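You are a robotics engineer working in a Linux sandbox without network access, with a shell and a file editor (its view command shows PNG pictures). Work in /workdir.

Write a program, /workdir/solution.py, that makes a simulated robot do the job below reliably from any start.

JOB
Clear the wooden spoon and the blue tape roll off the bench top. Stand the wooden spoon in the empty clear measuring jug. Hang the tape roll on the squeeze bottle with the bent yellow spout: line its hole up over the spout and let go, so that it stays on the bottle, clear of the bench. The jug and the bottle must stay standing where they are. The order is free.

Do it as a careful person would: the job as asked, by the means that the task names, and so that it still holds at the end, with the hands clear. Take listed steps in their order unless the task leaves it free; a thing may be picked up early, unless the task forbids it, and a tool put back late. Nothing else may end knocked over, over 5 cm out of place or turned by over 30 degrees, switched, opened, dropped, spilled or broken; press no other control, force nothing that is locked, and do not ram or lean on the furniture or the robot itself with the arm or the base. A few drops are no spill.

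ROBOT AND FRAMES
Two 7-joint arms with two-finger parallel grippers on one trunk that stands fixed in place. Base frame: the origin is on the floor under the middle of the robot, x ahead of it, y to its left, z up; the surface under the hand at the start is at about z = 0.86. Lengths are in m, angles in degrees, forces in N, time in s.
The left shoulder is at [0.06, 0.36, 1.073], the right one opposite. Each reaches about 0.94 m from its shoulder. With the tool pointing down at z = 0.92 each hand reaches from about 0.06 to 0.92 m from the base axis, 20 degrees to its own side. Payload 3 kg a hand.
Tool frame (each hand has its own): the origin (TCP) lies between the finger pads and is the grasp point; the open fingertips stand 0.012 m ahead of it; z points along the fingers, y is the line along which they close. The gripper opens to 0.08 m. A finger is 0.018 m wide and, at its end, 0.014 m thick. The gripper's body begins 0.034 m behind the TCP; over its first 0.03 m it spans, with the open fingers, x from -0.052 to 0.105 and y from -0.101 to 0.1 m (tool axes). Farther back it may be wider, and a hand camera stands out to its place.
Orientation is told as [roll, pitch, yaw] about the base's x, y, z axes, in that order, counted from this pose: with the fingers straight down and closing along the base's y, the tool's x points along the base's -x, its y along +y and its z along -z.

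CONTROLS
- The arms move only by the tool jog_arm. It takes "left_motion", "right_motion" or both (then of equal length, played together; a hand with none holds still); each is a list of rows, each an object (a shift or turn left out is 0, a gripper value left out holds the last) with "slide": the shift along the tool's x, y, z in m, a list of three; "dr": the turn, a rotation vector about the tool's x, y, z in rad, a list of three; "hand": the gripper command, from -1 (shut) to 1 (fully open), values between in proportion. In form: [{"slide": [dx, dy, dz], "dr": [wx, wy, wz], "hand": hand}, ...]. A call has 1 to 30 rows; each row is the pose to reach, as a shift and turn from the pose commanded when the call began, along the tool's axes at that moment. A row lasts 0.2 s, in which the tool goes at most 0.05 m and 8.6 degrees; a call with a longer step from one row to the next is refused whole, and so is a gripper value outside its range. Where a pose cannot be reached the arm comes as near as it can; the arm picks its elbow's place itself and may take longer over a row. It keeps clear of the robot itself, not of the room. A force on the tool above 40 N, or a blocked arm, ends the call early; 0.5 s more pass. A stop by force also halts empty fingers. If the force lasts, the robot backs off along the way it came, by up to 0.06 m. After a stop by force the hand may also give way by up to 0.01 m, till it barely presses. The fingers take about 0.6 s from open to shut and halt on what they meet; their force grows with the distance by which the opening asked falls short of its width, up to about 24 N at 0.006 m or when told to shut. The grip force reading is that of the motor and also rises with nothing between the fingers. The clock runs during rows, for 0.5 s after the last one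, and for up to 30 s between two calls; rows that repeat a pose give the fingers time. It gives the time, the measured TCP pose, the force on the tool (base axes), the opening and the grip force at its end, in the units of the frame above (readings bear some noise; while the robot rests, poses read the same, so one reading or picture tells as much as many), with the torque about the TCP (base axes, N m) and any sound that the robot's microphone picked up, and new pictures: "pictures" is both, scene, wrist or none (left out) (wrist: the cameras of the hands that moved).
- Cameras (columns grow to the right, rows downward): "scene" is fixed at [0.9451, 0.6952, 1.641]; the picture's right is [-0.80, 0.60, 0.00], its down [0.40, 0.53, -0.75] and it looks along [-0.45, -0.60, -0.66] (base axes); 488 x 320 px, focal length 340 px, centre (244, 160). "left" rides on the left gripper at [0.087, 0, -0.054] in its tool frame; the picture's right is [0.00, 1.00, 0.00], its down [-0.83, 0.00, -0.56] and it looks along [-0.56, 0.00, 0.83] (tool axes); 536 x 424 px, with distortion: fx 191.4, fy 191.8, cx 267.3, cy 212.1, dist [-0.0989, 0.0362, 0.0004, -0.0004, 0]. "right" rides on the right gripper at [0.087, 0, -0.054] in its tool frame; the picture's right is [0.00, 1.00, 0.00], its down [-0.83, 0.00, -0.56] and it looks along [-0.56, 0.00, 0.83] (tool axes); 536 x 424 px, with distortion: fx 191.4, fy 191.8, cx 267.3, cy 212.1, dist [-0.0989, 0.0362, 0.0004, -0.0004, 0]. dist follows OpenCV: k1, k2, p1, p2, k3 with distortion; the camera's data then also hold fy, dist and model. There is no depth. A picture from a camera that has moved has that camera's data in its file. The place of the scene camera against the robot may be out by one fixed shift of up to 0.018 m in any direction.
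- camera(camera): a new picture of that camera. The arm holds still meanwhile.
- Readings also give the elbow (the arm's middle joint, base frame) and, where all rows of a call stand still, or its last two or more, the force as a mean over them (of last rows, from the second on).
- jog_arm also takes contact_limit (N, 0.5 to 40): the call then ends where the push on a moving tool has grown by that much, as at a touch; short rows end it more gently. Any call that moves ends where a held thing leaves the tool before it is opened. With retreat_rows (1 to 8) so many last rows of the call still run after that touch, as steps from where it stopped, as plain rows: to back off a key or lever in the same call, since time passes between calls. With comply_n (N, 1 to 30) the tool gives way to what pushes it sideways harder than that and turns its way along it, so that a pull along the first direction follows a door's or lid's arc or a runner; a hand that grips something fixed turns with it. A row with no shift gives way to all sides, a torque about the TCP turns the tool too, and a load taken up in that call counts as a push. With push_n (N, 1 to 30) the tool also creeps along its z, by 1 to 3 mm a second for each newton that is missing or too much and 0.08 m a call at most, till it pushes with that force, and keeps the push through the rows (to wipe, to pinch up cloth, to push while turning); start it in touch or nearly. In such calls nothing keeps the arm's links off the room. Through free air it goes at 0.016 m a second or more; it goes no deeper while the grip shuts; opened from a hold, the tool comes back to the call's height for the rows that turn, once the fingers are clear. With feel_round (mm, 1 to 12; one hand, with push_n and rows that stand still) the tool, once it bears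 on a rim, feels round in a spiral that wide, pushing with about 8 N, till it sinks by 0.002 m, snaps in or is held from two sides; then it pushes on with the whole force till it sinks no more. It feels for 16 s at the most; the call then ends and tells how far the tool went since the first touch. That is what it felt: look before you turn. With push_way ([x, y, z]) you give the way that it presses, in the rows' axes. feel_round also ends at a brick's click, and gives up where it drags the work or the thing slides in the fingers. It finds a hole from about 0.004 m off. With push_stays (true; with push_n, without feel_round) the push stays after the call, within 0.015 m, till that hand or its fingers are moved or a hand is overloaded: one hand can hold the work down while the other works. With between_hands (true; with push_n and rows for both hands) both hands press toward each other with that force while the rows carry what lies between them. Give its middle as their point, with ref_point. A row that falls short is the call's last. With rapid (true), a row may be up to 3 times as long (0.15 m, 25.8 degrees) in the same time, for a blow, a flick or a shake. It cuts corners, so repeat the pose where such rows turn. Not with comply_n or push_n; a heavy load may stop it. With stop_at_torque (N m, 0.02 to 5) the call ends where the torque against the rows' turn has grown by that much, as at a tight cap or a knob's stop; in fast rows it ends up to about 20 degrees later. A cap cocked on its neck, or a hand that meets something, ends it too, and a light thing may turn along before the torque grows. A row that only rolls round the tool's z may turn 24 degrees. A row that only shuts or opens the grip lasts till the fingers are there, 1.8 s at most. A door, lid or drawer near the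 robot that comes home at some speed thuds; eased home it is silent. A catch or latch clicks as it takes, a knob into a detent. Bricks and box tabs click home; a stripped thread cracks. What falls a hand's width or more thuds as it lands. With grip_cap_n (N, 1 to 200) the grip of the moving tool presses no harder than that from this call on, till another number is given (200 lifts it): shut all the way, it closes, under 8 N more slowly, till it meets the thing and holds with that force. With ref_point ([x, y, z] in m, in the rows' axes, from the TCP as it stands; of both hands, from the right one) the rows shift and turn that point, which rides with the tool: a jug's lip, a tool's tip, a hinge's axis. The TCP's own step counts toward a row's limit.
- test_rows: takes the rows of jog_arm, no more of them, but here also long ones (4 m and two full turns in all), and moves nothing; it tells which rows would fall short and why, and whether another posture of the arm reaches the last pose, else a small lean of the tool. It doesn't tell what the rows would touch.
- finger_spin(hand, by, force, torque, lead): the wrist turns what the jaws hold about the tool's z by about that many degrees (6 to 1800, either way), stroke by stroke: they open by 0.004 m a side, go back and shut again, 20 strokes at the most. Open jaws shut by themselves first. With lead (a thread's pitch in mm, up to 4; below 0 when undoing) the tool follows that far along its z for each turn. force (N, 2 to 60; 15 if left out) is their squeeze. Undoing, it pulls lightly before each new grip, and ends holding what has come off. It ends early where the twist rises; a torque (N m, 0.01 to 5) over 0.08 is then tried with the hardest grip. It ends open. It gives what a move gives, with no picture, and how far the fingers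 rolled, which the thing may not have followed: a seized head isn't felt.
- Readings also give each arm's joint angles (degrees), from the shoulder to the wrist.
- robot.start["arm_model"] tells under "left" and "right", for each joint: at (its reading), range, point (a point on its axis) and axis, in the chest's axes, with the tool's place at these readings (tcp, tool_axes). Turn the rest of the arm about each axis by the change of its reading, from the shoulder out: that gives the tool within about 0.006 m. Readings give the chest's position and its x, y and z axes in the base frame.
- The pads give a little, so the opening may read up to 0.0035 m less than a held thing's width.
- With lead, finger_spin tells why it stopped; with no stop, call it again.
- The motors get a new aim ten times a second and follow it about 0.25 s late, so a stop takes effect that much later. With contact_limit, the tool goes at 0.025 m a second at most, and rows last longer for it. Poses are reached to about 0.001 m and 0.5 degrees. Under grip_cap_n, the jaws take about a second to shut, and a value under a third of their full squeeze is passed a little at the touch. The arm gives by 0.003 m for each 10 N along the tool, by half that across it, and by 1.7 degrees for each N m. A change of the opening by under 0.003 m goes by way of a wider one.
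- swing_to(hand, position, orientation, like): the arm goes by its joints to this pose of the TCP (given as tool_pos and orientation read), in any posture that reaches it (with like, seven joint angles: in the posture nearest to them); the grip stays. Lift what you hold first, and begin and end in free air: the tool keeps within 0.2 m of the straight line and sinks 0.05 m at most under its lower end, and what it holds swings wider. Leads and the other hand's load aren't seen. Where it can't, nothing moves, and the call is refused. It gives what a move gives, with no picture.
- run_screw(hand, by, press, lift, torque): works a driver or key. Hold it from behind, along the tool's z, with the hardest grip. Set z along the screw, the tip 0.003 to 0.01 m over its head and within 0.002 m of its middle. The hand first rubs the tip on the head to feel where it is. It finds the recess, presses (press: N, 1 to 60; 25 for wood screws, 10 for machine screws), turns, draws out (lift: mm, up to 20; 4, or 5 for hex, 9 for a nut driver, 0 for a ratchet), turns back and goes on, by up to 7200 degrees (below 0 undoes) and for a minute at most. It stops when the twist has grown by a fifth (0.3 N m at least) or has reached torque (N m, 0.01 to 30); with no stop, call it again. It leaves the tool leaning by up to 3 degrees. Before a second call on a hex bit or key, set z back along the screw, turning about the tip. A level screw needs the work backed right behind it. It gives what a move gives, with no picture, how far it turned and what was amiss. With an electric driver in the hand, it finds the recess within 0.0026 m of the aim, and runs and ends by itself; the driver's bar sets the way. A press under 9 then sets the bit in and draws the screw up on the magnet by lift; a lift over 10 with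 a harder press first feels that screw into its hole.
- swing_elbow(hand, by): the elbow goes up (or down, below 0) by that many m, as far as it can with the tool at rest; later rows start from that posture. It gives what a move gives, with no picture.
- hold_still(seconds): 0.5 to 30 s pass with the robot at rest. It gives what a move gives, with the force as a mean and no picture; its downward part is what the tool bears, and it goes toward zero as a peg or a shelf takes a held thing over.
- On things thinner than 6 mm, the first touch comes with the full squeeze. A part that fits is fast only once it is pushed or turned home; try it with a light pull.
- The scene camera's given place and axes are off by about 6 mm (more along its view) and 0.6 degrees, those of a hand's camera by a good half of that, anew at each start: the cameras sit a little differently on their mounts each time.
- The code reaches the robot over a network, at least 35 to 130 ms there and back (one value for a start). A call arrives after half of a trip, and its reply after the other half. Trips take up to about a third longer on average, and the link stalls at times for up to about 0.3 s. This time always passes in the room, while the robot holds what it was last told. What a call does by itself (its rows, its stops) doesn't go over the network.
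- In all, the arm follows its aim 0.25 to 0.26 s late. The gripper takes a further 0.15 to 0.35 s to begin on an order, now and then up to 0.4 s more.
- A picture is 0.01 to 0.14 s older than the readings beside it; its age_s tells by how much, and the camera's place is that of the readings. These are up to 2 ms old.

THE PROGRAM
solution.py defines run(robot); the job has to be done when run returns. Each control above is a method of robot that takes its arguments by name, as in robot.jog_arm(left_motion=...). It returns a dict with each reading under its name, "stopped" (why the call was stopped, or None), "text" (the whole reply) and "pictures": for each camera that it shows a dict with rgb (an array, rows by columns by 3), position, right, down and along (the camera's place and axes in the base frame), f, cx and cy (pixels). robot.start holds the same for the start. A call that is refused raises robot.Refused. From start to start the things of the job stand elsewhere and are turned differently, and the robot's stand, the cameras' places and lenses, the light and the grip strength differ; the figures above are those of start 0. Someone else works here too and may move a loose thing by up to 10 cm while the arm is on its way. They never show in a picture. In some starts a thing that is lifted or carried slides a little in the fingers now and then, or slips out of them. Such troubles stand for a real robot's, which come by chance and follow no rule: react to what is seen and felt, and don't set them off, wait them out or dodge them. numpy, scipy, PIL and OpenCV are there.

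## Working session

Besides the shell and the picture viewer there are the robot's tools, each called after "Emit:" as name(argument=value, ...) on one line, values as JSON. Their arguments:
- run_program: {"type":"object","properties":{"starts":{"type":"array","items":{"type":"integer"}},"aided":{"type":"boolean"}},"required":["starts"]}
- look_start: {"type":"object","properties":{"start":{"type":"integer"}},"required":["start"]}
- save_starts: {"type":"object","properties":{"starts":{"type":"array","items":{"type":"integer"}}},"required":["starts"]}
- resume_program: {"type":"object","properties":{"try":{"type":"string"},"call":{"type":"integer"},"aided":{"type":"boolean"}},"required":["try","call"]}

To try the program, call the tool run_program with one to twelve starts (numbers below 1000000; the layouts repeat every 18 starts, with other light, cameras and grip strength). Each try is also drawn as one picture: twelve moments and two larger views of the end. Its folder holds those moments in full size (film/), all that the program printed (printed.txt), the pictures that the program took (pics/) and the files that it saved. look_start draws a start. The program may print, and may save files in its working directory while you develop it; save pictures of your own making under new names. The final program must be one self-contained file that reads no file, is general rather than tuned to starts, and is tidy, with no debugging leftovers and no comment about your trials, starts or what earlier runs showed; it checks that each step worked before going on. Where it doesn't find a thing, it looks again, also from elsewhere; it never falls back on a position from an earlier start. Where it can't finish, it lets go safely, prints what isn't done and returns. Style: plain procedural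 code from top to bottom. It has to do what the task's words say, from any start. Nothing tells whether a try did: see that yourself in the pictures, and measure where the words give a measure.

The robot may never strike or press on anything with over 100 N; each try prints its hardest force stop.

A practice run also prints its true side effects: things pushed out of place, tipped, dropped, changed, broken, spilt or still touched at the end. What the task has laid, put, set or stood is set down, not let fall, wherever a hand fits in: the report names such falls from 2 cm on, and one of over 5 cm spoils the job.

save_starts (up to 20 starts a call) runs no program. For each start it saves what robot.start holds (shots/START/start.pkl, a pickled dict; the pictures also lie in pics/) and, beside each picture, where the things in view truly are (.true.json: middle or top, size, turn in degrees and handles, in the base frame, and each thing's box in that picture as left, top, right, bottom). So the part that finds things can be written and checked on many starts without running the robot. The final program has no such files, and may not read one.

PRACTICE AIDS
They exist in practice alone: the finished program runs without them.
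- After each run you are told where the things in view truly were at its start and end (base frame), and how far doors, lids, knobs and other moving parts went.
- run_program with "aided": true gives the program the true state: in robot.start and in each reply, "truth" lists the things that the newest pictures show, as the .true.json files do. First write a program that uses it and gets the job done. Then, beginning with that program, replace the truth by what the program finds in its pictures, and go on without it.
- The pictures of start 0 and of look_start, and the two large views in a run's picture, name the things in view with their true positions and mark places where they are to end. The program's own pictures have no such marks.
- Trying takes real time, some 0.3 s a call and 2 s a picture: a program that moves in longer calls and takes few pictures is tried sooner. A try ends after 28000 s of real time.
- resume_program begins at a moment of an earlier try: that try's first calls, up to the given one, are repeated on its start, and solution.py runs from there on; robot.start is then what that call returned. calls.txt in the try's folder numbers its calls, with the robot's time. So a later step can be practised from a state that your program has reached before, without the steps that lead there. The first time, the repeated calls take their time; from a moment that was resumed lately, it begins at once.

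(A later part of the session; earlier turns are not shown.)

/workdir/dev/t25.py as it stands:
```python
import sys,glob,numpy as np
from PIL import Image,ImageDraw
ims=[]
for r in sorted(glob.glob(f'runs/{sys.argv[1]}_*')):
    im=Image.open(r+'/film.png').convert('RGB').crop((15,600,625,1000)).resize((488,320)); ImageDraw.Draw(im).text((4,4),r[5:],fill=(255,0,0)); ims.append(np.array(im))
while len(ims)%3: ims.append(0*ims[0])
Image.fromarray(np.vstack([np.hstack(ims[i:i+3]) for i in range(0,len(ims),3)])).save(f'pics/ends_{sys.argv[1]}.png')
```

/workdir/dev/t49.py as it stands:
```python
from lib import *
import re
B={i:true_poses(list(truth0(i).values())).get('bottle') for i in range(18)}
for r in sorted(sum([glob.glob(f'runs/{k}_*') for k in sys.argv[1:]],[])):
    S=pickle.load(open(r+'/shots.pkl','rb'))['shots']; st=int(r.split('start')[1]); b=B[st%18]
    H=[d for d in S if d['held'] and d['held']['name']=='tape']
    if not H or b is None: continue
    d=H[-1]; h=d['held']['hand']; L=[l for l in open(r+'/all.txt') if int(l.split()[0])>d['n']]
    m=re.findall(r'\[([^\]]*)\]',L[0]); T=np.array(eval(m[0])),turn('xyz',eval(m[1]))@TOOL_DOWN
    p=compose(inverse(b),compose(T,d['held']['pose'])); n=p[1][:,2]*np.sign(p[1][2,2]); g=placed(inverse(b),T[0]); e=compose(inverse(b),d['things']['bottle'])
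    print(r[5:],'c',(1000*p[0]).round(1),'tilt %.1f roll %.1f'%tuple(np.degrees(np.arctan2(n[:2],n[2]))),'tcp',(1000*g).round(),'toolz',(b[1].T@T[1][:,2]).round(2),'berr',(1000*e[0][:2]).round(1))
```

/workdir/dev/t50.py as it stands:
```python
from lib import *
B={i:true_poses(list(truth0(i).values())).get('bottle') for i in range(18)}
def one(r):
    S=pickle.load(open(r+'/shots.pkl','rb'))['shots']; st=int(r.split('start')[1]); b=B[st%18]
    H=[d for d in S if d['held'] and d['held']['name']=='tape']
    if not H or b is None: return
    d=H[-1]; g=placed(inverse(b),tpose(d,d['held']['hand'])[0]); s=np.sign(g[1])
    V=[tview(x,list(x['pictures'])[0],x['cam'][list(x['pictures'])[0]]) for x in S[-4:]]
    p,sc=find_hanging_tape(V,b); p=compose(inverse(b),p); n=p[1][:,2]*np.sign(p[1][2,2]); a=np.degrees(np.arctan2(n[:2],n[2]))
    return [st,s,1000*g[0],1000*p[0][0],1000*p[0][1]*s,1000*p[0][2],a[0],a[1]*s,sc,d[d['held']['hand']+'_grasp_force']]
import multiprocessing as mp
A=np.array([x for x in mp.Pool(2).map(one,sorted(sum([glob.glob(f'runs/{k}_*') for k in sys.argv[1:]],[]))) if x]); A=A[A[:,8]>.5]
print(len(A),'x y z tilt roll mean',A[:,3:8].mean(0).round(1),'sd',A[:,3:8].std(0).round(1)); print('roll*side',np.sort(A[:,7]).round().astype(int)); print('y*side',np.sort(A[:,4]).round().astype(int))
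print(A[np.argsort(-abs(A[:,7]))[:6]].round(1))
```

```bash
cd /workdir && OMP_NUM_THREADS=1 python3 dev/t49.py 049; OMP_NUM_THREADS=1 python3 dev/t50.py 049; OMP_NUM_THREADS=1 python3 dev/t25.py 049; sed -n 78,96p runs/049_start3049/all.txt | cut -c1-260; cat dev/hook.py
```

```text
049_start3048 c [ 24.7  -1.3 171.7] tilt 21.1 roll 0.3 tcp [ 50.  42. 173.] toolz [-0.16 -0.12 -0.98] berr [-0.5 -1. ]
049_start3049 c [ 26.7   0.5 171.7] tilt 20.9 roll 0.2 tcp [ 40.  46. 174.] toolz [ 0.33 -0.18 -0.93] berr [0.8 0.5]
049_start3050 c [ 24.5  -0.4 171.8] tilt 20.9 roll 0.1 tcp [ 49.  42. 172.] toolz [-0.12 -0.15 -0.98] berr [-1.8 -0.3]
049_start3051 c [ 27.9   0.8 171.7] tilt 20.6 roll -0.0 tcp [ 39.  48. 175.] toolz [ 0.18 -0.15 -0.97] berr [1.7 1.1]
049_start3052 c [ 24.3  -1.1 173.2] tilt 21.1 roll -0.2 tcp [ 49.  43. 173.] toolz [-0.07 -0.17 -0.98] berr [-0.4 -0.7]
049_start3053 c [ 26.4  -0.7 171.4] tilt 21.3 roll 0.7 tcp [ 51.  43. 170.] toolz [-0.18 -0.13 -0.98] berr [-0.2 -1.3]
049_start3054 c [ 25.8   1.2 172.7] tilt 20.9 roll 0.8 tcp [ 49.  45. 172.] toolz [-0.05 -0.19 -0.98] berr [ 0.7 -0.4]
049_start3055 c [ 27.4   0.4 171.7] tilt 21.1 roll -0.4 tcp [ 51.  43. 170.] toolz [ 0.07 -0.26 -0.96] berr [2.1 0.9]
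049_start3056 c [ 27.6   0.8 172.1] tilt 21.0 roll 0.1 tcp [ 54. -41. 172.] toolz [-0.19  0.11 -0.98] berr [1.5 0.8]
049_start3057 c [ 25.5  -0.2 171.7] tilt 21.0 roll 0.3 tcp [ 50.  44. 172.] toolz [-0.05 -0.17 -0.98] berr [-0.6 -0.8]
049_start3058 c [ 24.2   0.6 171.8] tilt 20.6 roll -0.0 tcp [ 40. -46. 175.] toolz [-0.23  0.04 -0.97] berr [-2.  -0.2]
049_start3059 c [ 26.3  -0.3 171.9] tilt 23.0 roll 0.4 tcp [ 49.  43. 171.] toolz [-0.16 -0.15 -0.97] berr [ 0.3 -1.8]
12 x y z tilt roll mean [ 16.5   0.1 144.5  46.2   0.2] sd [1.8 1.8 0.9 0.9 6.8]
roll*side [-12  -7  -5  -5  -2   0   1   2   3   6   8  13]
y*side [-3 -2 -1 -1 -1  0  0  0  1  2  2  4]
[[3057.     1.    48.9   12.9    3.7  144.5   44.3   13.3    0.7   29.9]
 [3055.     1.    52.6   19.4   -2.6  144.7   45.3  -12.4    0.8   27.3]
 [3052.     1.    48.6   16.2    2.4  144.8   44.9    8.4    0.7   40.7]
 [3053.     1.    50.3   15.4   -1.   145.1   46.2   -6.8    0.5   44.9]
 [3051.     1.    38.3   15.5    0.1  146.    46.5    5.9    0.8   27.5]
 [3048.     1.    51.5   16.5   -0.7  145.2   46.3   -5.4    0.7   28.8]]
116 t290.2 l 26 [0.7768, 0.0687, 1.1507] [1.3, 6.8, 171.1] F[-0.1, 0.2, -0.8] w0.0239 g19.8 0
118 t293.3 l 9 [0.8008, 0.2107, 1.1267] [5.7, 22.0, 168.7] F[0.5, 0.3, -1.5] w0.0239 g20.1 0
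120 t298.4 l 20 [0.8073, 0.2091, 1.0825] [9.1, 8.1, 169.7] F[-0.1, -0.3, -0.4] w0.0239 g20.5 0
122 t301.8 l 12 [0.7929, 0.2107, 1.0519] [9.9, 2.2, 169.7] F[0.0, -1.0, -1.4] w0.0239 g19.6 0
124 t306.0 l 16 [0.773, 0.2098, 1.0377] [8.6, 9.4, 169.0] F[0.3, -0.9, -1.0] w0.0239 g20.4 0
126 t310.3 l 17 [0.7767, 0.2095, 1.035] [5.5, 20.7, 168.6] F[0.2, 0.0, -1.2] w0.0239 g20.2 0
128 t312.1 l 4 [0.7769, 0.2099, 1.0341] [6.1, 21.0, 168.8] F[-0.1, 0.5, -0.5] w0.0239 g19.5 0
129 t313.3 l 2 [0.7769, 0.2099, 1.0342] [6.1, 21.0, 168.8] F[0.0, -0.3, -0.2] w0.0317 g0.1 0
130 t315.9 l 10 [0.7566, 0.2202, 1.09] [6.1, 21.0, 168.8] F[-0.2, 0.2, 0.2] w0.0317 g0.0 0
131 t320.2 l 18 [0.613, 0.489, 1.2295] [10.3, 3.5, -101.1] F[0.2, 0.7, -0.7] w0.0317 g0.0 0
132 t324.4 l 18 [0.3498, 0.6206, 1.2705] [-0.1, -0.1, -0.2] F[-0.3, 0.2, -1.3] w0.0317 g0.1 0
133 t326.0 l 2 [0.3498, 0.6206, 1.2705] [-0.1, 0.0, -0.2] F[0.1, -0.5, -0.3] w0.0795 g0.2 0
134 t327.0 r 2 [0.3521, -0.6204, 1.2717] [0.1, 0.4, 0.1] F[-0.6, 0.3, 1.0] w0.0795 g0.1 0
135 t331.5 l 19 [0.6514, 0.1006, 1.2041] [0.2, 14.8, 0.0] F[-0.6, 0.0, 0.2] w0.0795 g0.0 0
137 t334.7 l 12 [0.6491, 0.4401, 1.2044] [-0.1, 15.4, 0.2] F[0.4, -0.5, 1.0] w0.0795 g0.0 0
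139 t337.9 l 12 [0.3498, 0.6205, 1.2699] [0.1, 0.1, -0.2] F[0.6, 0.2, -0.6] w0.0795 g0.1 0
140 t342.4 r 19 [0.6504, -0.0989, 1.2056] [0.0, 14.8, -0.2] F[-0.4, 1.2, -1.1] w0.0795 g0.1 0
142 t345.6 r 12 [0.6504, -0.4423, 1.2058] [-0.1, 15.0, 0.1] F[0.3, -0.4, -0.4] w0.0795 g0.0 0
144 t348.9 r 12 [0.3499, -0.6198, 1.2693] [0.1, -0.2, 0.1] F[-0.1, 0.1, 0.4] w0.0795 g0.0 0


# ======== development wrapper
import pickle as _pk, time as _tm
_run=run; _ALL=[]; _LOG=[]; _SH=[]; _J={}
def _log(*a): _LOG.append(' '.join(str(x) for x in a))
class _Spy:
    def __init__(s,r): s.r=r; s.start=r.start; s.Refused=r.Refused; s.last=r.start; s.truth={}; s.n=0
    def jog_arm(s,**k):
        s.n+=1; s.last=s.r.jog_arm(**k)
        if s.last['stopped']: _log('STOP',s.n,s.last['t'],s.last['stopped'])
        h=[x for x in k if x.endswith('_motion')][0][:-7]; r=s.last
        _ALL.append('%d t%.1f %s %d %s %s F%s w%s g%s %s'%(s.n,r['t'],h[0],len(k[h+'_motion']),r[h+'_tool_pos'],r[h+'_orientation'],r[h+'_wrist_force'],r[h+'_gripper_width'],r[h+'_grasp_force'],r['text'].count('sound') and [l for l in r['text'].splitlines() if 'sound' in l]))
        return s.last
    def __getattr__(s,n):
        def f(**k):
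            s.n+=1; r=getattr(s.r,n)(**k)
            if n=='swing_to': _log('  swing',s.n,'%.1fs'%(r['t']-s.last['t']),np.round(np.array(r[k['hand']+'_joint angles'])-k['like']),np.round(1000*(np.array(r[k['hand']+'_tool_pos'])-k['position']),1)); s.last=r
            if n=='camera':
                d={a:b for a,b in s.last.items() if a!='pictures'}; d['pictures']=r['pictures']; d['truth']=r.get('truth'); d['n']=s.n
                j=_J['job']; d['held']=j['held'] and {a:b for a,b in j['held'].items() if a!='view'}; d['things']=dict(j['things']); d['cam']=dict(j['camera_error']); _SH.append(d)
                s.truth={t['name']:t for t in r.get('truth') or []}
            return r
        return f
_N={'spoon':'wooden spoon','tape':'masking tape roll','bottle':'wash bottle','jug':'cloudy measuring jug'}
def _err(job,name,pose):
    t=job['robot'].truth.get(_N[name])
    if not t or pose is None: return ''
    c={'spoon':[0,0,.002],'tape':[0,0,0],'bottle':[.015,0,.1045],'jug':[-.0135,0,.0545]}[name]
    return 'err %s'%np.round(1000*(placed(pose,c)-t['centre'])).astype(int)
def _wrap(name,after):
    f=globals()[name]
    def g(*a,**k):
        r=f(*a,**k); after(r,*a,**k); return r
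    globals()[name]=g
_r=lambda x,n=3:np.round(x,n)
_pt=globals()['tool_pose']
def tool_pose(job,hand): _J['job']=job; return _pt(job,hand)
_wrap('plan_picking',lambda r,job,name:_log('plan',name,'cost %.1f'%r[0],r[1] and (r[1][0],'style',r[1][1],'path',int(r[1][3]),_r(r[1][4],0).tolist()),'t',job['now']['t']))
_wrap('plan_sliding',lambda r,job:_log('slide cost %.1f'%r[0],r[1] and (r[1][0],_r(r[1][1][2][0]).tolist(),_r(r[1][1][-1][0]).tolist())))
_wrap('locate',lambda r,job,v,name,area:_log('  locate',name,_r(r[0][0]),*_J.get('sc')))
for _f in ('find_spoon','find_tape','find_bottle','find_jug'): _wrap(_f,lambda r,*a:_J.__setitem__('sc',[round(r[1],2)]))
for _f in ('find_standing_spoon','find_hanging_tape'): _wrap(_f,lambda r,*a:_J['sc'].append(round(r[1],2)))
_wrap('fit_held',lambda r,v,name,last:_log('  held',name,'s%.2f'%r[1],_r(1000*r[0][0],1),'turn',_r(np.degrees(rotation_vector(r[0][1]@last[1].T)),1),'w',v['opening'],_err(_J['job'],name,compose(_pt(_J['job'],_J['job']['hand']),r[0]))))
_wrap('refit',lambda r,v,name,g:len(v)==1 and _log('  refit',_J['job']['robot'].n,name,'s%.2f'%r[1],_r(1000*(r[0][0]-g[0])[:2],1),round(heading((g[1].T@r[0][1])[:,0]),1),_err(_J['job'],name,r[0])))
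_wrap('way_home',lambda r,job:_log('place',r[0],_r(r[1],0)))
_SHORT=[]
def print(*a): _log('>>',*a); _SHORT.append(' '.join(map(str,a))+' @%d'%_J['job']['robot'].n)
def run(robot):
    import builtins
    spy=_Spy(robot)
    if robot.start['t']>0:
        spy.start=dict(robot.start)
        for h in HANDS:
            job={'robot':robot,'now':spy.start}; set_opening(job,h,.08)
            if _pt(job,h)[0][2]<1.1: follow({**job,'held':None},h,[shifted(_pt(job,h),.2*UP)],.02); set_opening(job,h,.08)
            spy.start={**spy.start,**job['now']}
        job={'robot':robot,'now':spy.start,'held':None}
        for h in HANDS: follow(job,h,[(np.array([.55,.225*HANDS[h],1.25]),TOOL_DOWN)],.04,slack=.05)
        spy.start={**spy.start,**job['now'],'pictures':{h:robot.camera(camera=h)['pictures'][h] for h in HANDS}}
    try: _run(spy)
    finally:
        _pk.dump({'start':dict(robot.start),'shots':_SH},open('shots.pkl','wb')); open('all.txt','w').write('\n'.join(_ALL)+'\n'); open('log.txt','w').write('\n'.join(_LOG)+'\n')
        builtins.print('\n'.join(_SHORT))
```

View /workdir/pics/ends_049.png

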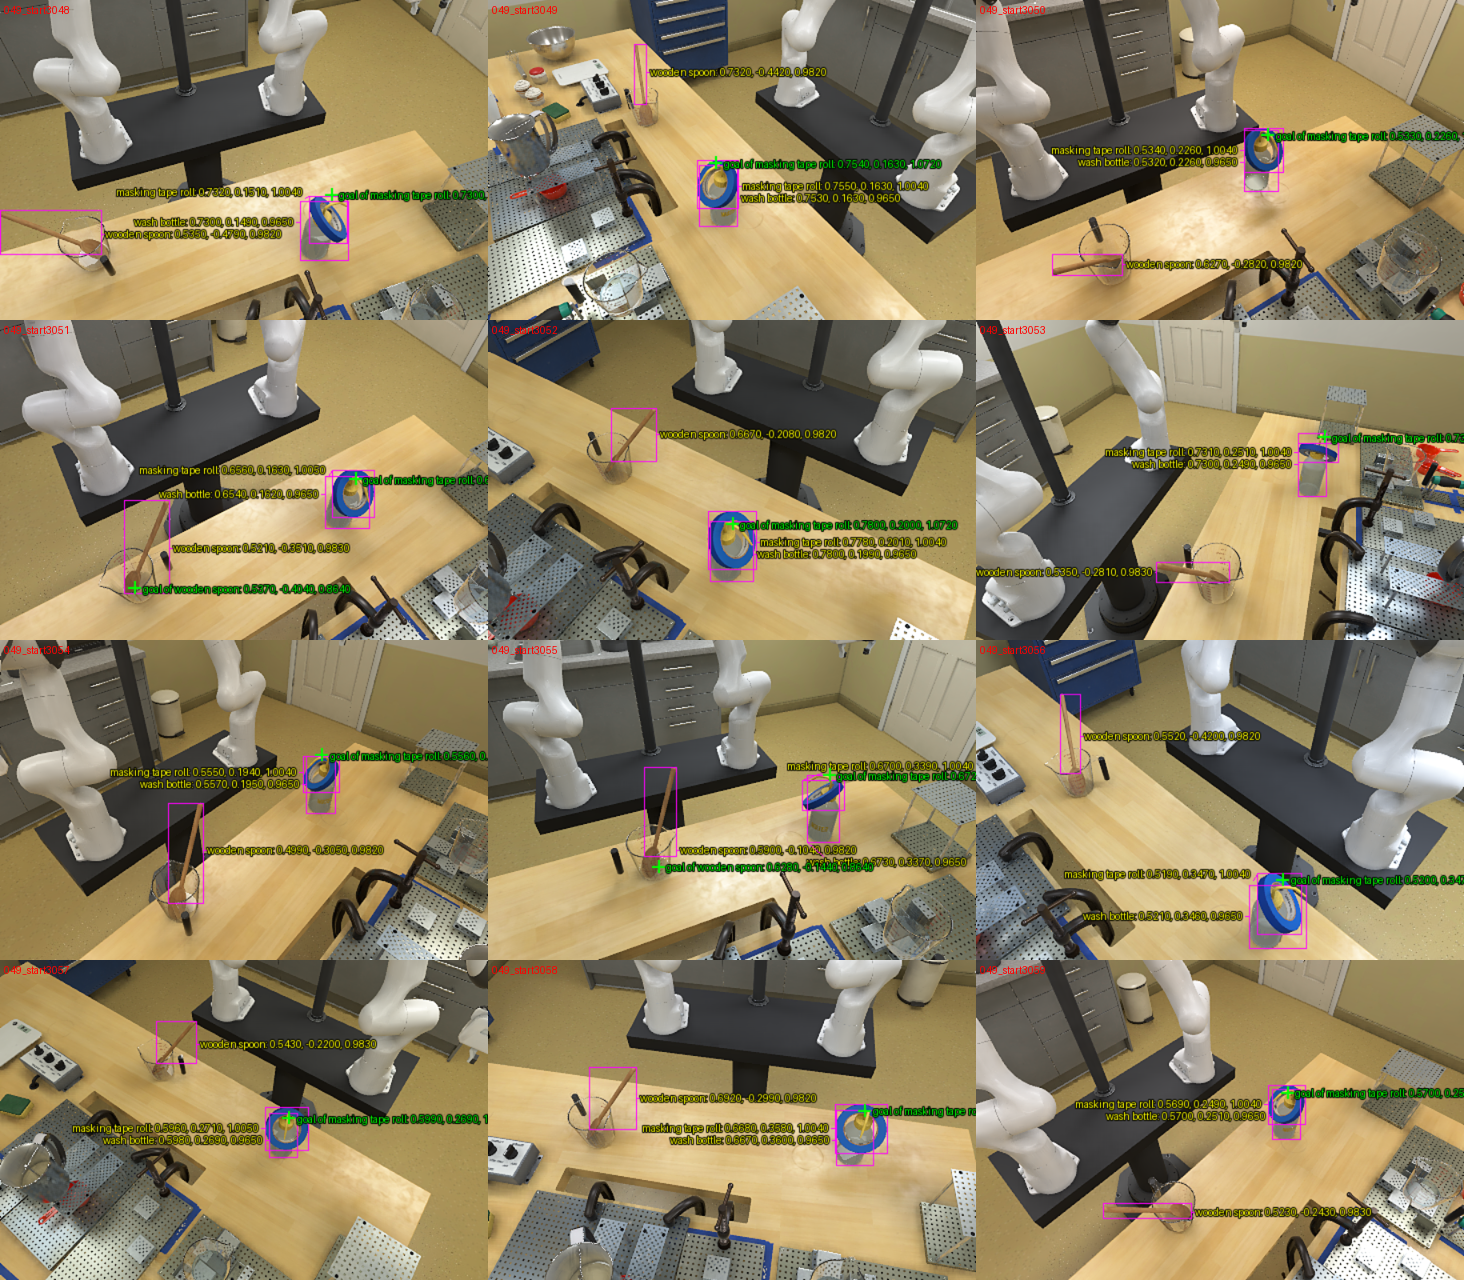

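```bash
cd /workdir && awk '$1>=70 && $1<=100' runs/049_start3049/all.txt | cut -c1-220; grep -n "" runs/049_start3049/log.txt | sed -n 40,90p | cut -c1-200; echo; awk '$1>=100 && $1<=110' runs/045_start3043/all.txt | cut -c1-220
```

```text
71 t171.8 r 12 [0.3494, -0.62, 1.2685] [0.1, 0.0, 0.0] F[-0.3, 0.2, -0.1] w0.0795 g0.1 0
72 t182.2 l 2 [0.3502, 0.618, 1.2708] [-0.2, 0.1, 0.1] F[1.5, 0.1, -0.2] w0.05 g0.1 0
73 t187.3 l 22 [0.8196, 0.401, 0.966] [0.0, 32.0, -119.8] F[-0.8, 0.0, -0.1] w0.05 g0.0 0
76 t192.4 l 15 [0.8208, 0.4035, 0.9071] [0.0, 32.3, -119.8] F[0.3, 0.3, 0.5] w0.05 g0.0 0
78 t195.8 l 13 [0.8214, 0.4028, 0.8775] [0.0, 32.0, -120.2] F[0.1, 0.0, 0.1] w0.05 g0.0 0
79 t197.7 l 2 [0.8221, 0.4029, 0.8776] [0.0, 32.0, -120.2] F[-0.8, 0.3, -0.2] w0.0239 g20.1 0
80 t200.1 l 9 [0.8214, 0.4023, 0.9676] [-0.1, 32.0, -120.2] F[-0.4, 0.8, -1.0] w0.0239 g20.2 0
82 t206.1 l 24 [0.7403, 0.117, 1.1502] [5.3, 11.7, 171.0] F[-0.6, 0.3, -1.1] w0.0239 g20.1 0
84 t208.8 l 7 [0.788, 0.2121, 1.1336] [0.4, 12.4, -179.3] F[0.3, 0.8, -0.7] w0.0238 g19.7 0
86 t213.8 l 20 [0.7959, 0.2116, 1.0923] [0.1, -2.1, -179.1] F[-0.1, 0.0, -0.8] w0.0235 g20.5 0
88 t218.4 l 17 [0.7875, 0.2115, 1.1338] [0.4, 7.9, -179.1] F[1.0, -0.1, -1.3] w0.0235 g19.7 0
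90 t220.3 l 4 [0.7875, 0.2115, 1.1337] [0.4, 7.9, -179.1] F[0.1, -0.8, -1.5] w0.0235 g20.4 0
91 t225.6 l 20 [0.6871, 0.3825, 0.9667] [0.1, 32.2, -119.9] F[0.3, 0.1, -0.6] w0.0 g14.0 0
92 t226.4 l 15 [0.6872, 0.3825, 0.9666] [0.1, 32.2, -119.9] F[0.4, 0.4, -0.8] w0.0 g14.8 0
93 t231.3 l 21 [0.3497, 0.6196, 1.27] [0.1, -0.1, 0.0] F[-0.2, -0.2, 0.1] w0.0 g13.8 0
94 t232.9 l 2 [0.35, 0.6195, 1.27] [0.1, 0.0, 0.0] F[-0.4, 0.4, -0.8] w0.0798 g0.1 0
95 t233.9 r 2 [0.3494, -0.6197, 1.2687] [0.1, 0.1, 0.0] F[-0.7, 0.2, 1.0] w0.0795 g0.1 0
96 t238.4 l 19 [0.6496, 0.0999, 1.2066] [-0.2, 14.7, 0.0] F[-0.5, 0.5, 1.0] w0.0798 g0.0 0
98 t241.6 l 12 [0.6504, 0.441, 1.2052] [0.1, 15.4, 0.1] F[0.8, -0.6, -0.3] w0.0798 g0.0 0
100 t244.8 l 12 [0.3499, 0.6203, 1.2696] [-0.2, 0.0, 0.0] F[0.0, 0.4, 0.2] w0.0798 g0.1 0
40:  held tape s0.97 [-2.  47.5  8.7] turn [0. 0. 0.] w 0.0238 
41:  held tape s1.01 [-1.3 47.7  8.6] turn [-0.1  3.8 -0.1] w 0.0235 
42:>> Setback: the tape has shifted in the fingers
43:  held tape s0.97 [-1.2 47.3  8.7] turn [ 0.  -0.2  0. ] w 0.0235 
44:>> Setback: the tape cannot be brought home in this grip
45:>> Setback: the tape is not in the fingers
46:STOP 92 226.4 stopped in row 2 (left hand): the held thing left the tool; the commanded pose is now the measured one
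47:>> While backing out: the left hand ended 0.060 m and 0 degrees short of its aim
48:  locate jug [ 0.75  -0.392  0.86 ] 0.25
49:  locate bottle [0.737 0.162 0.86 ] 0.49
50:  locate spoon [ 0.73  -0.456  0.989] 0.38 0.83
51:  locate tape [0.73  0.364 0.869] 0.86 0.04
52:plan tape cost 9.9 ('left', 'style', 11, 'path', 5, [26.0, 20.0, -21.0, 113.0, -45.0, 51.0, -68.0]) t 255.7
53:  swing 108 1.2s [-1. -0.  1.  0. -1.  0.  0.] [-0.3  0.4 -0.4]
54:  refit 109 tape s0.93 [1.1 2. ] 0.0 
55:  refit 111 tape s0.89 [-0.   0.2] 0.0 
56:  held tape s1.00 [-2.6 47.6  6.6] turn [ 0.1 -0.4  0.1] w 0.0239 
57:place 6 [   7.   23.    5.   86.    4.   49. -180.]
58:  held tape s0.97 [-3.4 47.3  6.6] turn [-0.  -0.1 -0. ] w 0.0239 
59:  refit 117 bottle s0.63 [1.7 1.5] -3.9 
60:place 10 [  -7.   26.   22.   83.   -5.   50. -179.]
61:  held tape s0.97 [-3.7 47.4  5.7] turn [0.3 0.2 0.3] w 0.0239 
62:  held tape s0.98 [-3.6 47.4  5.8] turn [ 0. -0.  0.] w 0.0239 
63:  held tape s0.98 [-3.8 47.6  6.2] turn [-0.1  0.3 -0.1] w 0.0239 
64:  held tape s0.98 [-3.7 47.3  6.2] turn [-0.2 -0.3 -0.2] w 0.0239 
65:  held tape s0.97 [-3.2 47.4  6.4] turn [ 0.3 -0.2  0.3] w 0.0239 
66:  locate jug [ 0.75  -0.392  0.86 ] 0.26
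67:  locate bottle [0.737 0.162 0.86 ] 0.34
68:  locate spoon [ 0.73  -0.452  0.988] 0.32 0.83
69:  locate tape [0.755 0.163 1.003] 0.12 0.51
70:>> Done: the spoon is at the jug.
71:>> Done: the tape is at the bottle.

101 t277.9 l 16 [0.6225, 0.262, 0.9085] [-0.2, -20.0, -14.7] F[-0.1, -0.1, -0.1] w0.0498 g0.1 0
103 t281.4 l 14 [0.6225, 0.2635, 0.8772] [-0.2, -20.0, -15.2] F[0.0, -0.1, 0.4] w0.0498 g0.0 0
104 t282.9 l 2 [0.6225, 0.2635, 0.8772] [-0.2, -20.0, -15.3] F[-0.3, 0.3, -0.4] w0.0231 g32.1 0
105 t285.4 l 10 [0.6222, 0.2633, 0.9672] [-0.1, -20.0, -14.8] F[-0.3, 0.4, -1.1] w0.0001 g25.1 0
106 t286.2 l 15 [0.6221, 0.2632, 0.967] [-0.1, -20.0, -14.8] F[0.5, 0.7, 0.2] w0.0001 g24.7 0
107 t290.2 l 17 [0.3498, 0.6198, 1.2698] [-0.1, -0.1, -0.2] F[-0.2, 0.4, -0.3] w0.0001 g25.2 0
108 t291.8 l 2 [0.3497, 0.6199, 1.2699] [-0.1, -0.1, -0.2] F[-0.4, 0.4, 0.8] w0.0798 g0.1 0
109 t292.7 r 2 [0.3493, -0.6194, 1.2707] [0.1, 0.1, 0.0] F[0.9, 0.9, -0.1] w0.0798 g0.1 0
110 t297.2 l 19 [0.6528, 0.1007, 1.2044] [0.1, 15.0, 0.0] F[1.1, -0.1, -0.7] w0.0798 g0.1 0
```

```bash
cd /workdir && sed -n 1,45p runs/045_start3041/log.txt | cut -c1-200; awk '$1>=15 && $1<=45' runs/045_start3041/all.txt | cut -c1-200; cat dev/t37.py
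```

```text
  locate jug [ 0.535 -0.192  0.86 ] 0.34
  locate bottle [0.578 0.263 0.86 ] 0.57
  locate spoon [ 0.598 -0.019  0.866] 0.73
  locate tape [0.683 0.415 0.869] 0.79
plan spoon cost 0.9 ('right', 'style', 0, 'path', 0, [15.0, 30.0, 14.0, 93.0, -0.0, 63.0, -125.0]) t 31.4
  refit 17 spoon s0.75 [0.4 2.2] -0.4 
  refit 19 spoon s0.65 [-0.5  0. ] 0.0 
  held spoon s0.92 [-54.7  -0.3  17.5] turn [-0.   0.5 -0. ] w 0.0115 
place 17 [ 30.   2.  -1. 104. -37. 111. -48.]
  held spoon s0.94 [-53.6   3.6   1.8] turn [-0.1 -7.1 -0.9] w 0.0114 
  refit 25 jug s0.38 [2.  0.5] 0.0 
place 17 [ 31.   5.  -2. 104. -42. 114. -47.]
  held spoon s0.92 [-53.4   3.7   0.3] turn [ 0.  -0.2  0. ] w 0.0114 
  held spoon s0.89 [-53.6   3.7  -0.5] turn [-0.  -0.4 -0. ] w 0.0114 
  held spoon s0.90 [-53.3   3.7  -1.2] turn [-0.  -0.3 -0.1] w 0.0114 
  locate jug [ 0.54  -0.201  0.86 ] 0.31
  locate bottle [0.577 0.263 0.86 ] 0.59
  locate spoon [ 0.523 -0.258  0.984] 0.29 0.73
  locate tape [0.683 0.415 0.869] 0.79
plan tape cost 4.5 ('left', 'style', 6, 'path', 1, [-16.0, 13.0, 6.0, 126.0, -8.0, 22.0, 12.0]) t 112.2
  refit 50 tape s0.95 [0.8 0.8] 0.0 
  refit 52 tape s0.90 [-0.1 -0.1] 0.0 
  held tape s0.87 [  1.  -48.6   8.3] turn [-0.5  1.   0.2] w 0.0229 
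place 0 [  22.    0.   -5.  109.    1.   72. -104.]
  held tape s0.99 [  1.5 -49.6   8.2] turn [ 0.1 -0.6 -0. ] w 0.0229 
  refit 59 bottle s0.59 [-1.4  0.3] 2.0 
place 0 [  12.    0.    5.  109.    0.   71. -102.]
  swing 61 1.2s [-12.   0.  13.  -0.  -1.   0.   0.] [ 0.  -0.2  0. ]
  held tape s0.98 [  1.4 -49.5   7.9] turn [-0.  0.  0.] w 0.0229 
  refit 62 bottle s0.54 [-0.2 -0.7] 3.5 
  held tape s0.98 [  2.5 -49.9   8. ] turn [-0.3 -0.1  0.1] w 0.0229 
  refit 65 bottle s0.51 [0.3 1. ] 1.8 
  held tape s0.94 [  2.3 -49.5   8.6] turn [ 0.3  0.5 -0.1] w 0.0229 
  held tape s0.96 [  1.9 -49.5   8.2] turn [ 0.1 -0.2 -0. ] w 0.0229 
  held tape s0.95 [  1.5 -49.6   8.4] turn [-0.2 -0.2  0.1] w 0.0229 
  locate jug [ 0.54  -0.201  0.86 ] 0.31
  locate bottle [0.578 0.264 0.86 ] 0.45
  locate spoon [ 0.522 -0.258  0.985] 0.29 0.72
  locate tape [0.577 0.248 1.003] 0.12 0.79
>> Done: the spoon is at the jug.
>> Done: the tape is at the bottle.
15 t41.6 r 2 [0.3488, -0.6184, 1.2717] [0.0, 0.0, 0.0] F[-0.1, 0.1, -0.9] w0.04 g0.1 0
16 t47.3 r 25 [0.6507, -0.0468, 0.9609] [0.1, -7.8, 152.5] F[0.5, 0.0, -0.4] w0.04 g0.1 0
18 t51.1 r 15 [0.6462, -0.0434, 0.907] [0.1, -7.8, 152.4] F[-0.2, -0.5, -0.3] w0.04 g0.1 0
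20 t54.6 r 14 [0.6484, -0.0424, 0.8747] [-0.1, -8.3, 152.5] F[0.3, -0.9, 0.2] w0.04 g0.1 0
21 t56.2 r 2 [0.6484, -0.0424, 0.8746] [-0.1, -8.3, 152.5] F[1.4, 0.9, -0.1] w0.0115 g26.1 0
22 t58.8 r 10 [0.6464, -0.0422, 0.9646] [-0.1, -8.2, 152.5] F[0.3, 0.6, -0.4] w0.0115 g26.1 0
24 t64.0 r 19 [0.6624, -0.2635, 1.209] [-0.2, 15.8, 74.8] F[0.1, -0.1, 0.1] w0.0114 g26.2 0
26 t67.7 r 12 [0.5196, -0.2702, 1.1819] [-1.6, 58.4, 73.4] F[0.3, 0.3, 0.3] w0.0114 g25.9 0
28 t72.1 r 16 [0.5185, -0.2718, 1.1187] [-1.3, 58.8, 73.1] F[-0.2, 0.0, -0.5] w0.0114 g26.5 0
30 t76.0 r 14 [0.5167, -0.2723, 1.0666] [-2.2, 59.0, 72.7] F[-0.4, 0.6, -1.0] w0.0114 g26.1 0
32 t78.9 r 9 [0.5186, -0.2717, 1.0368] [-2.1, 59.1, 72.8] F[-0.2, -0.7, 1.1] w0.0114 g25.8 0
33 t80.3 r 2 [0.5188, -0.2718, 1.036] [-1.7, 59.3, 73.1] F[0.0, 0.6, -0.2] w0.0404 g0.1 0
34 t82.8 r 9 [0.5317, -0.2226, 1.0675] [-1.7, 59.3, 73.1] F[0.5, -0.7, 0.8] w0.0404 g0.0 0
35 t83.8 l 2 [0.3483, 0.6202, 1.2708] [-0.2, 0.1, 0.0] F[-0.4, -1.0, 0.0] w0.08 g0.1 0
36 t88.7 r 21 [0.3489, -0.6195, 1.2706] [0.1, 0.1, -0.2] F[0.1, 0.5, -1.4] w0.0404 g0.0 0
37 t90.3 r 2 [0.3493, -0.619, 1.2698] [0.1, 0.2, -0.1] F[-0.5, -0.4, 0.5] w0.0798 g0.1 0
38 t94.8 l 19 [0.6517, 0.0991, 1.2038] [0.1, 15.0, 0.3] F[-0.4, 0.7, -0.1] w0.08 g0.1 0
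40 t98.0 l 12 [0.6516, 0.4392, 1.2056] [0.1, 14.8, -0.1] F[-0.2, 0.6, -0.9] w0.08 g0.1 0
42 t101.3 l 12 [0.3471, 0.6233, 1.2694] [-0.3, 0.2, 0.0] F[0.2, -0.1, -0.7] w0.08 g0.1 0
43 t105.8 r 19 [0.6508, -0.1002, 1.2058] [-0.2, 15.1, -0.1] F[0.3, -0.8, 0.1] w0.0798 g0.0 0
45 t109.0 r 12 [0.6497, -0.4422, 1.2058] [0.1, 14.6, -0.2] F[-0.1, -0.1, 0.0] w0.0798 g0.1 0
exec(open('dev/lib.py').read())
run=sys.argv[1]; ims=[]
for n in map(int,sys.argv[2:]):
    d=shot(run,n); v,T=local_view(d); H=d['held']; t0=time.time()
    p,s=fit_held(v,H['name'],H['pose']); t=true_of(d,H['name'])
    print(d['n'],'s%.2f'%s,np.degrees(rotation_vector(p[1]@H['pose'][1].T)),'%.2fs'%(time.time()-t0),t and 1000*(placed(compose(T,p),[0,0,.002])-t['centre']))
    m=silhouette(v,spoon_parts() if H['name']=='spoon' else tape_parts(),p)
    c=cv2.findContours((m>127).astype(np.uint8),cv2.RETR_LIST,cv2.CHAIN_APPROX_NONE)[0]
    ims.append(np.vstack([cv2.drawContours(zoom(v,k,[],(0,536,0,424),1),c,-1,(255,0,0),1) for k in ('rgb',H['name'])]))
save('pics/t23.png',np.hstack(ims))
```

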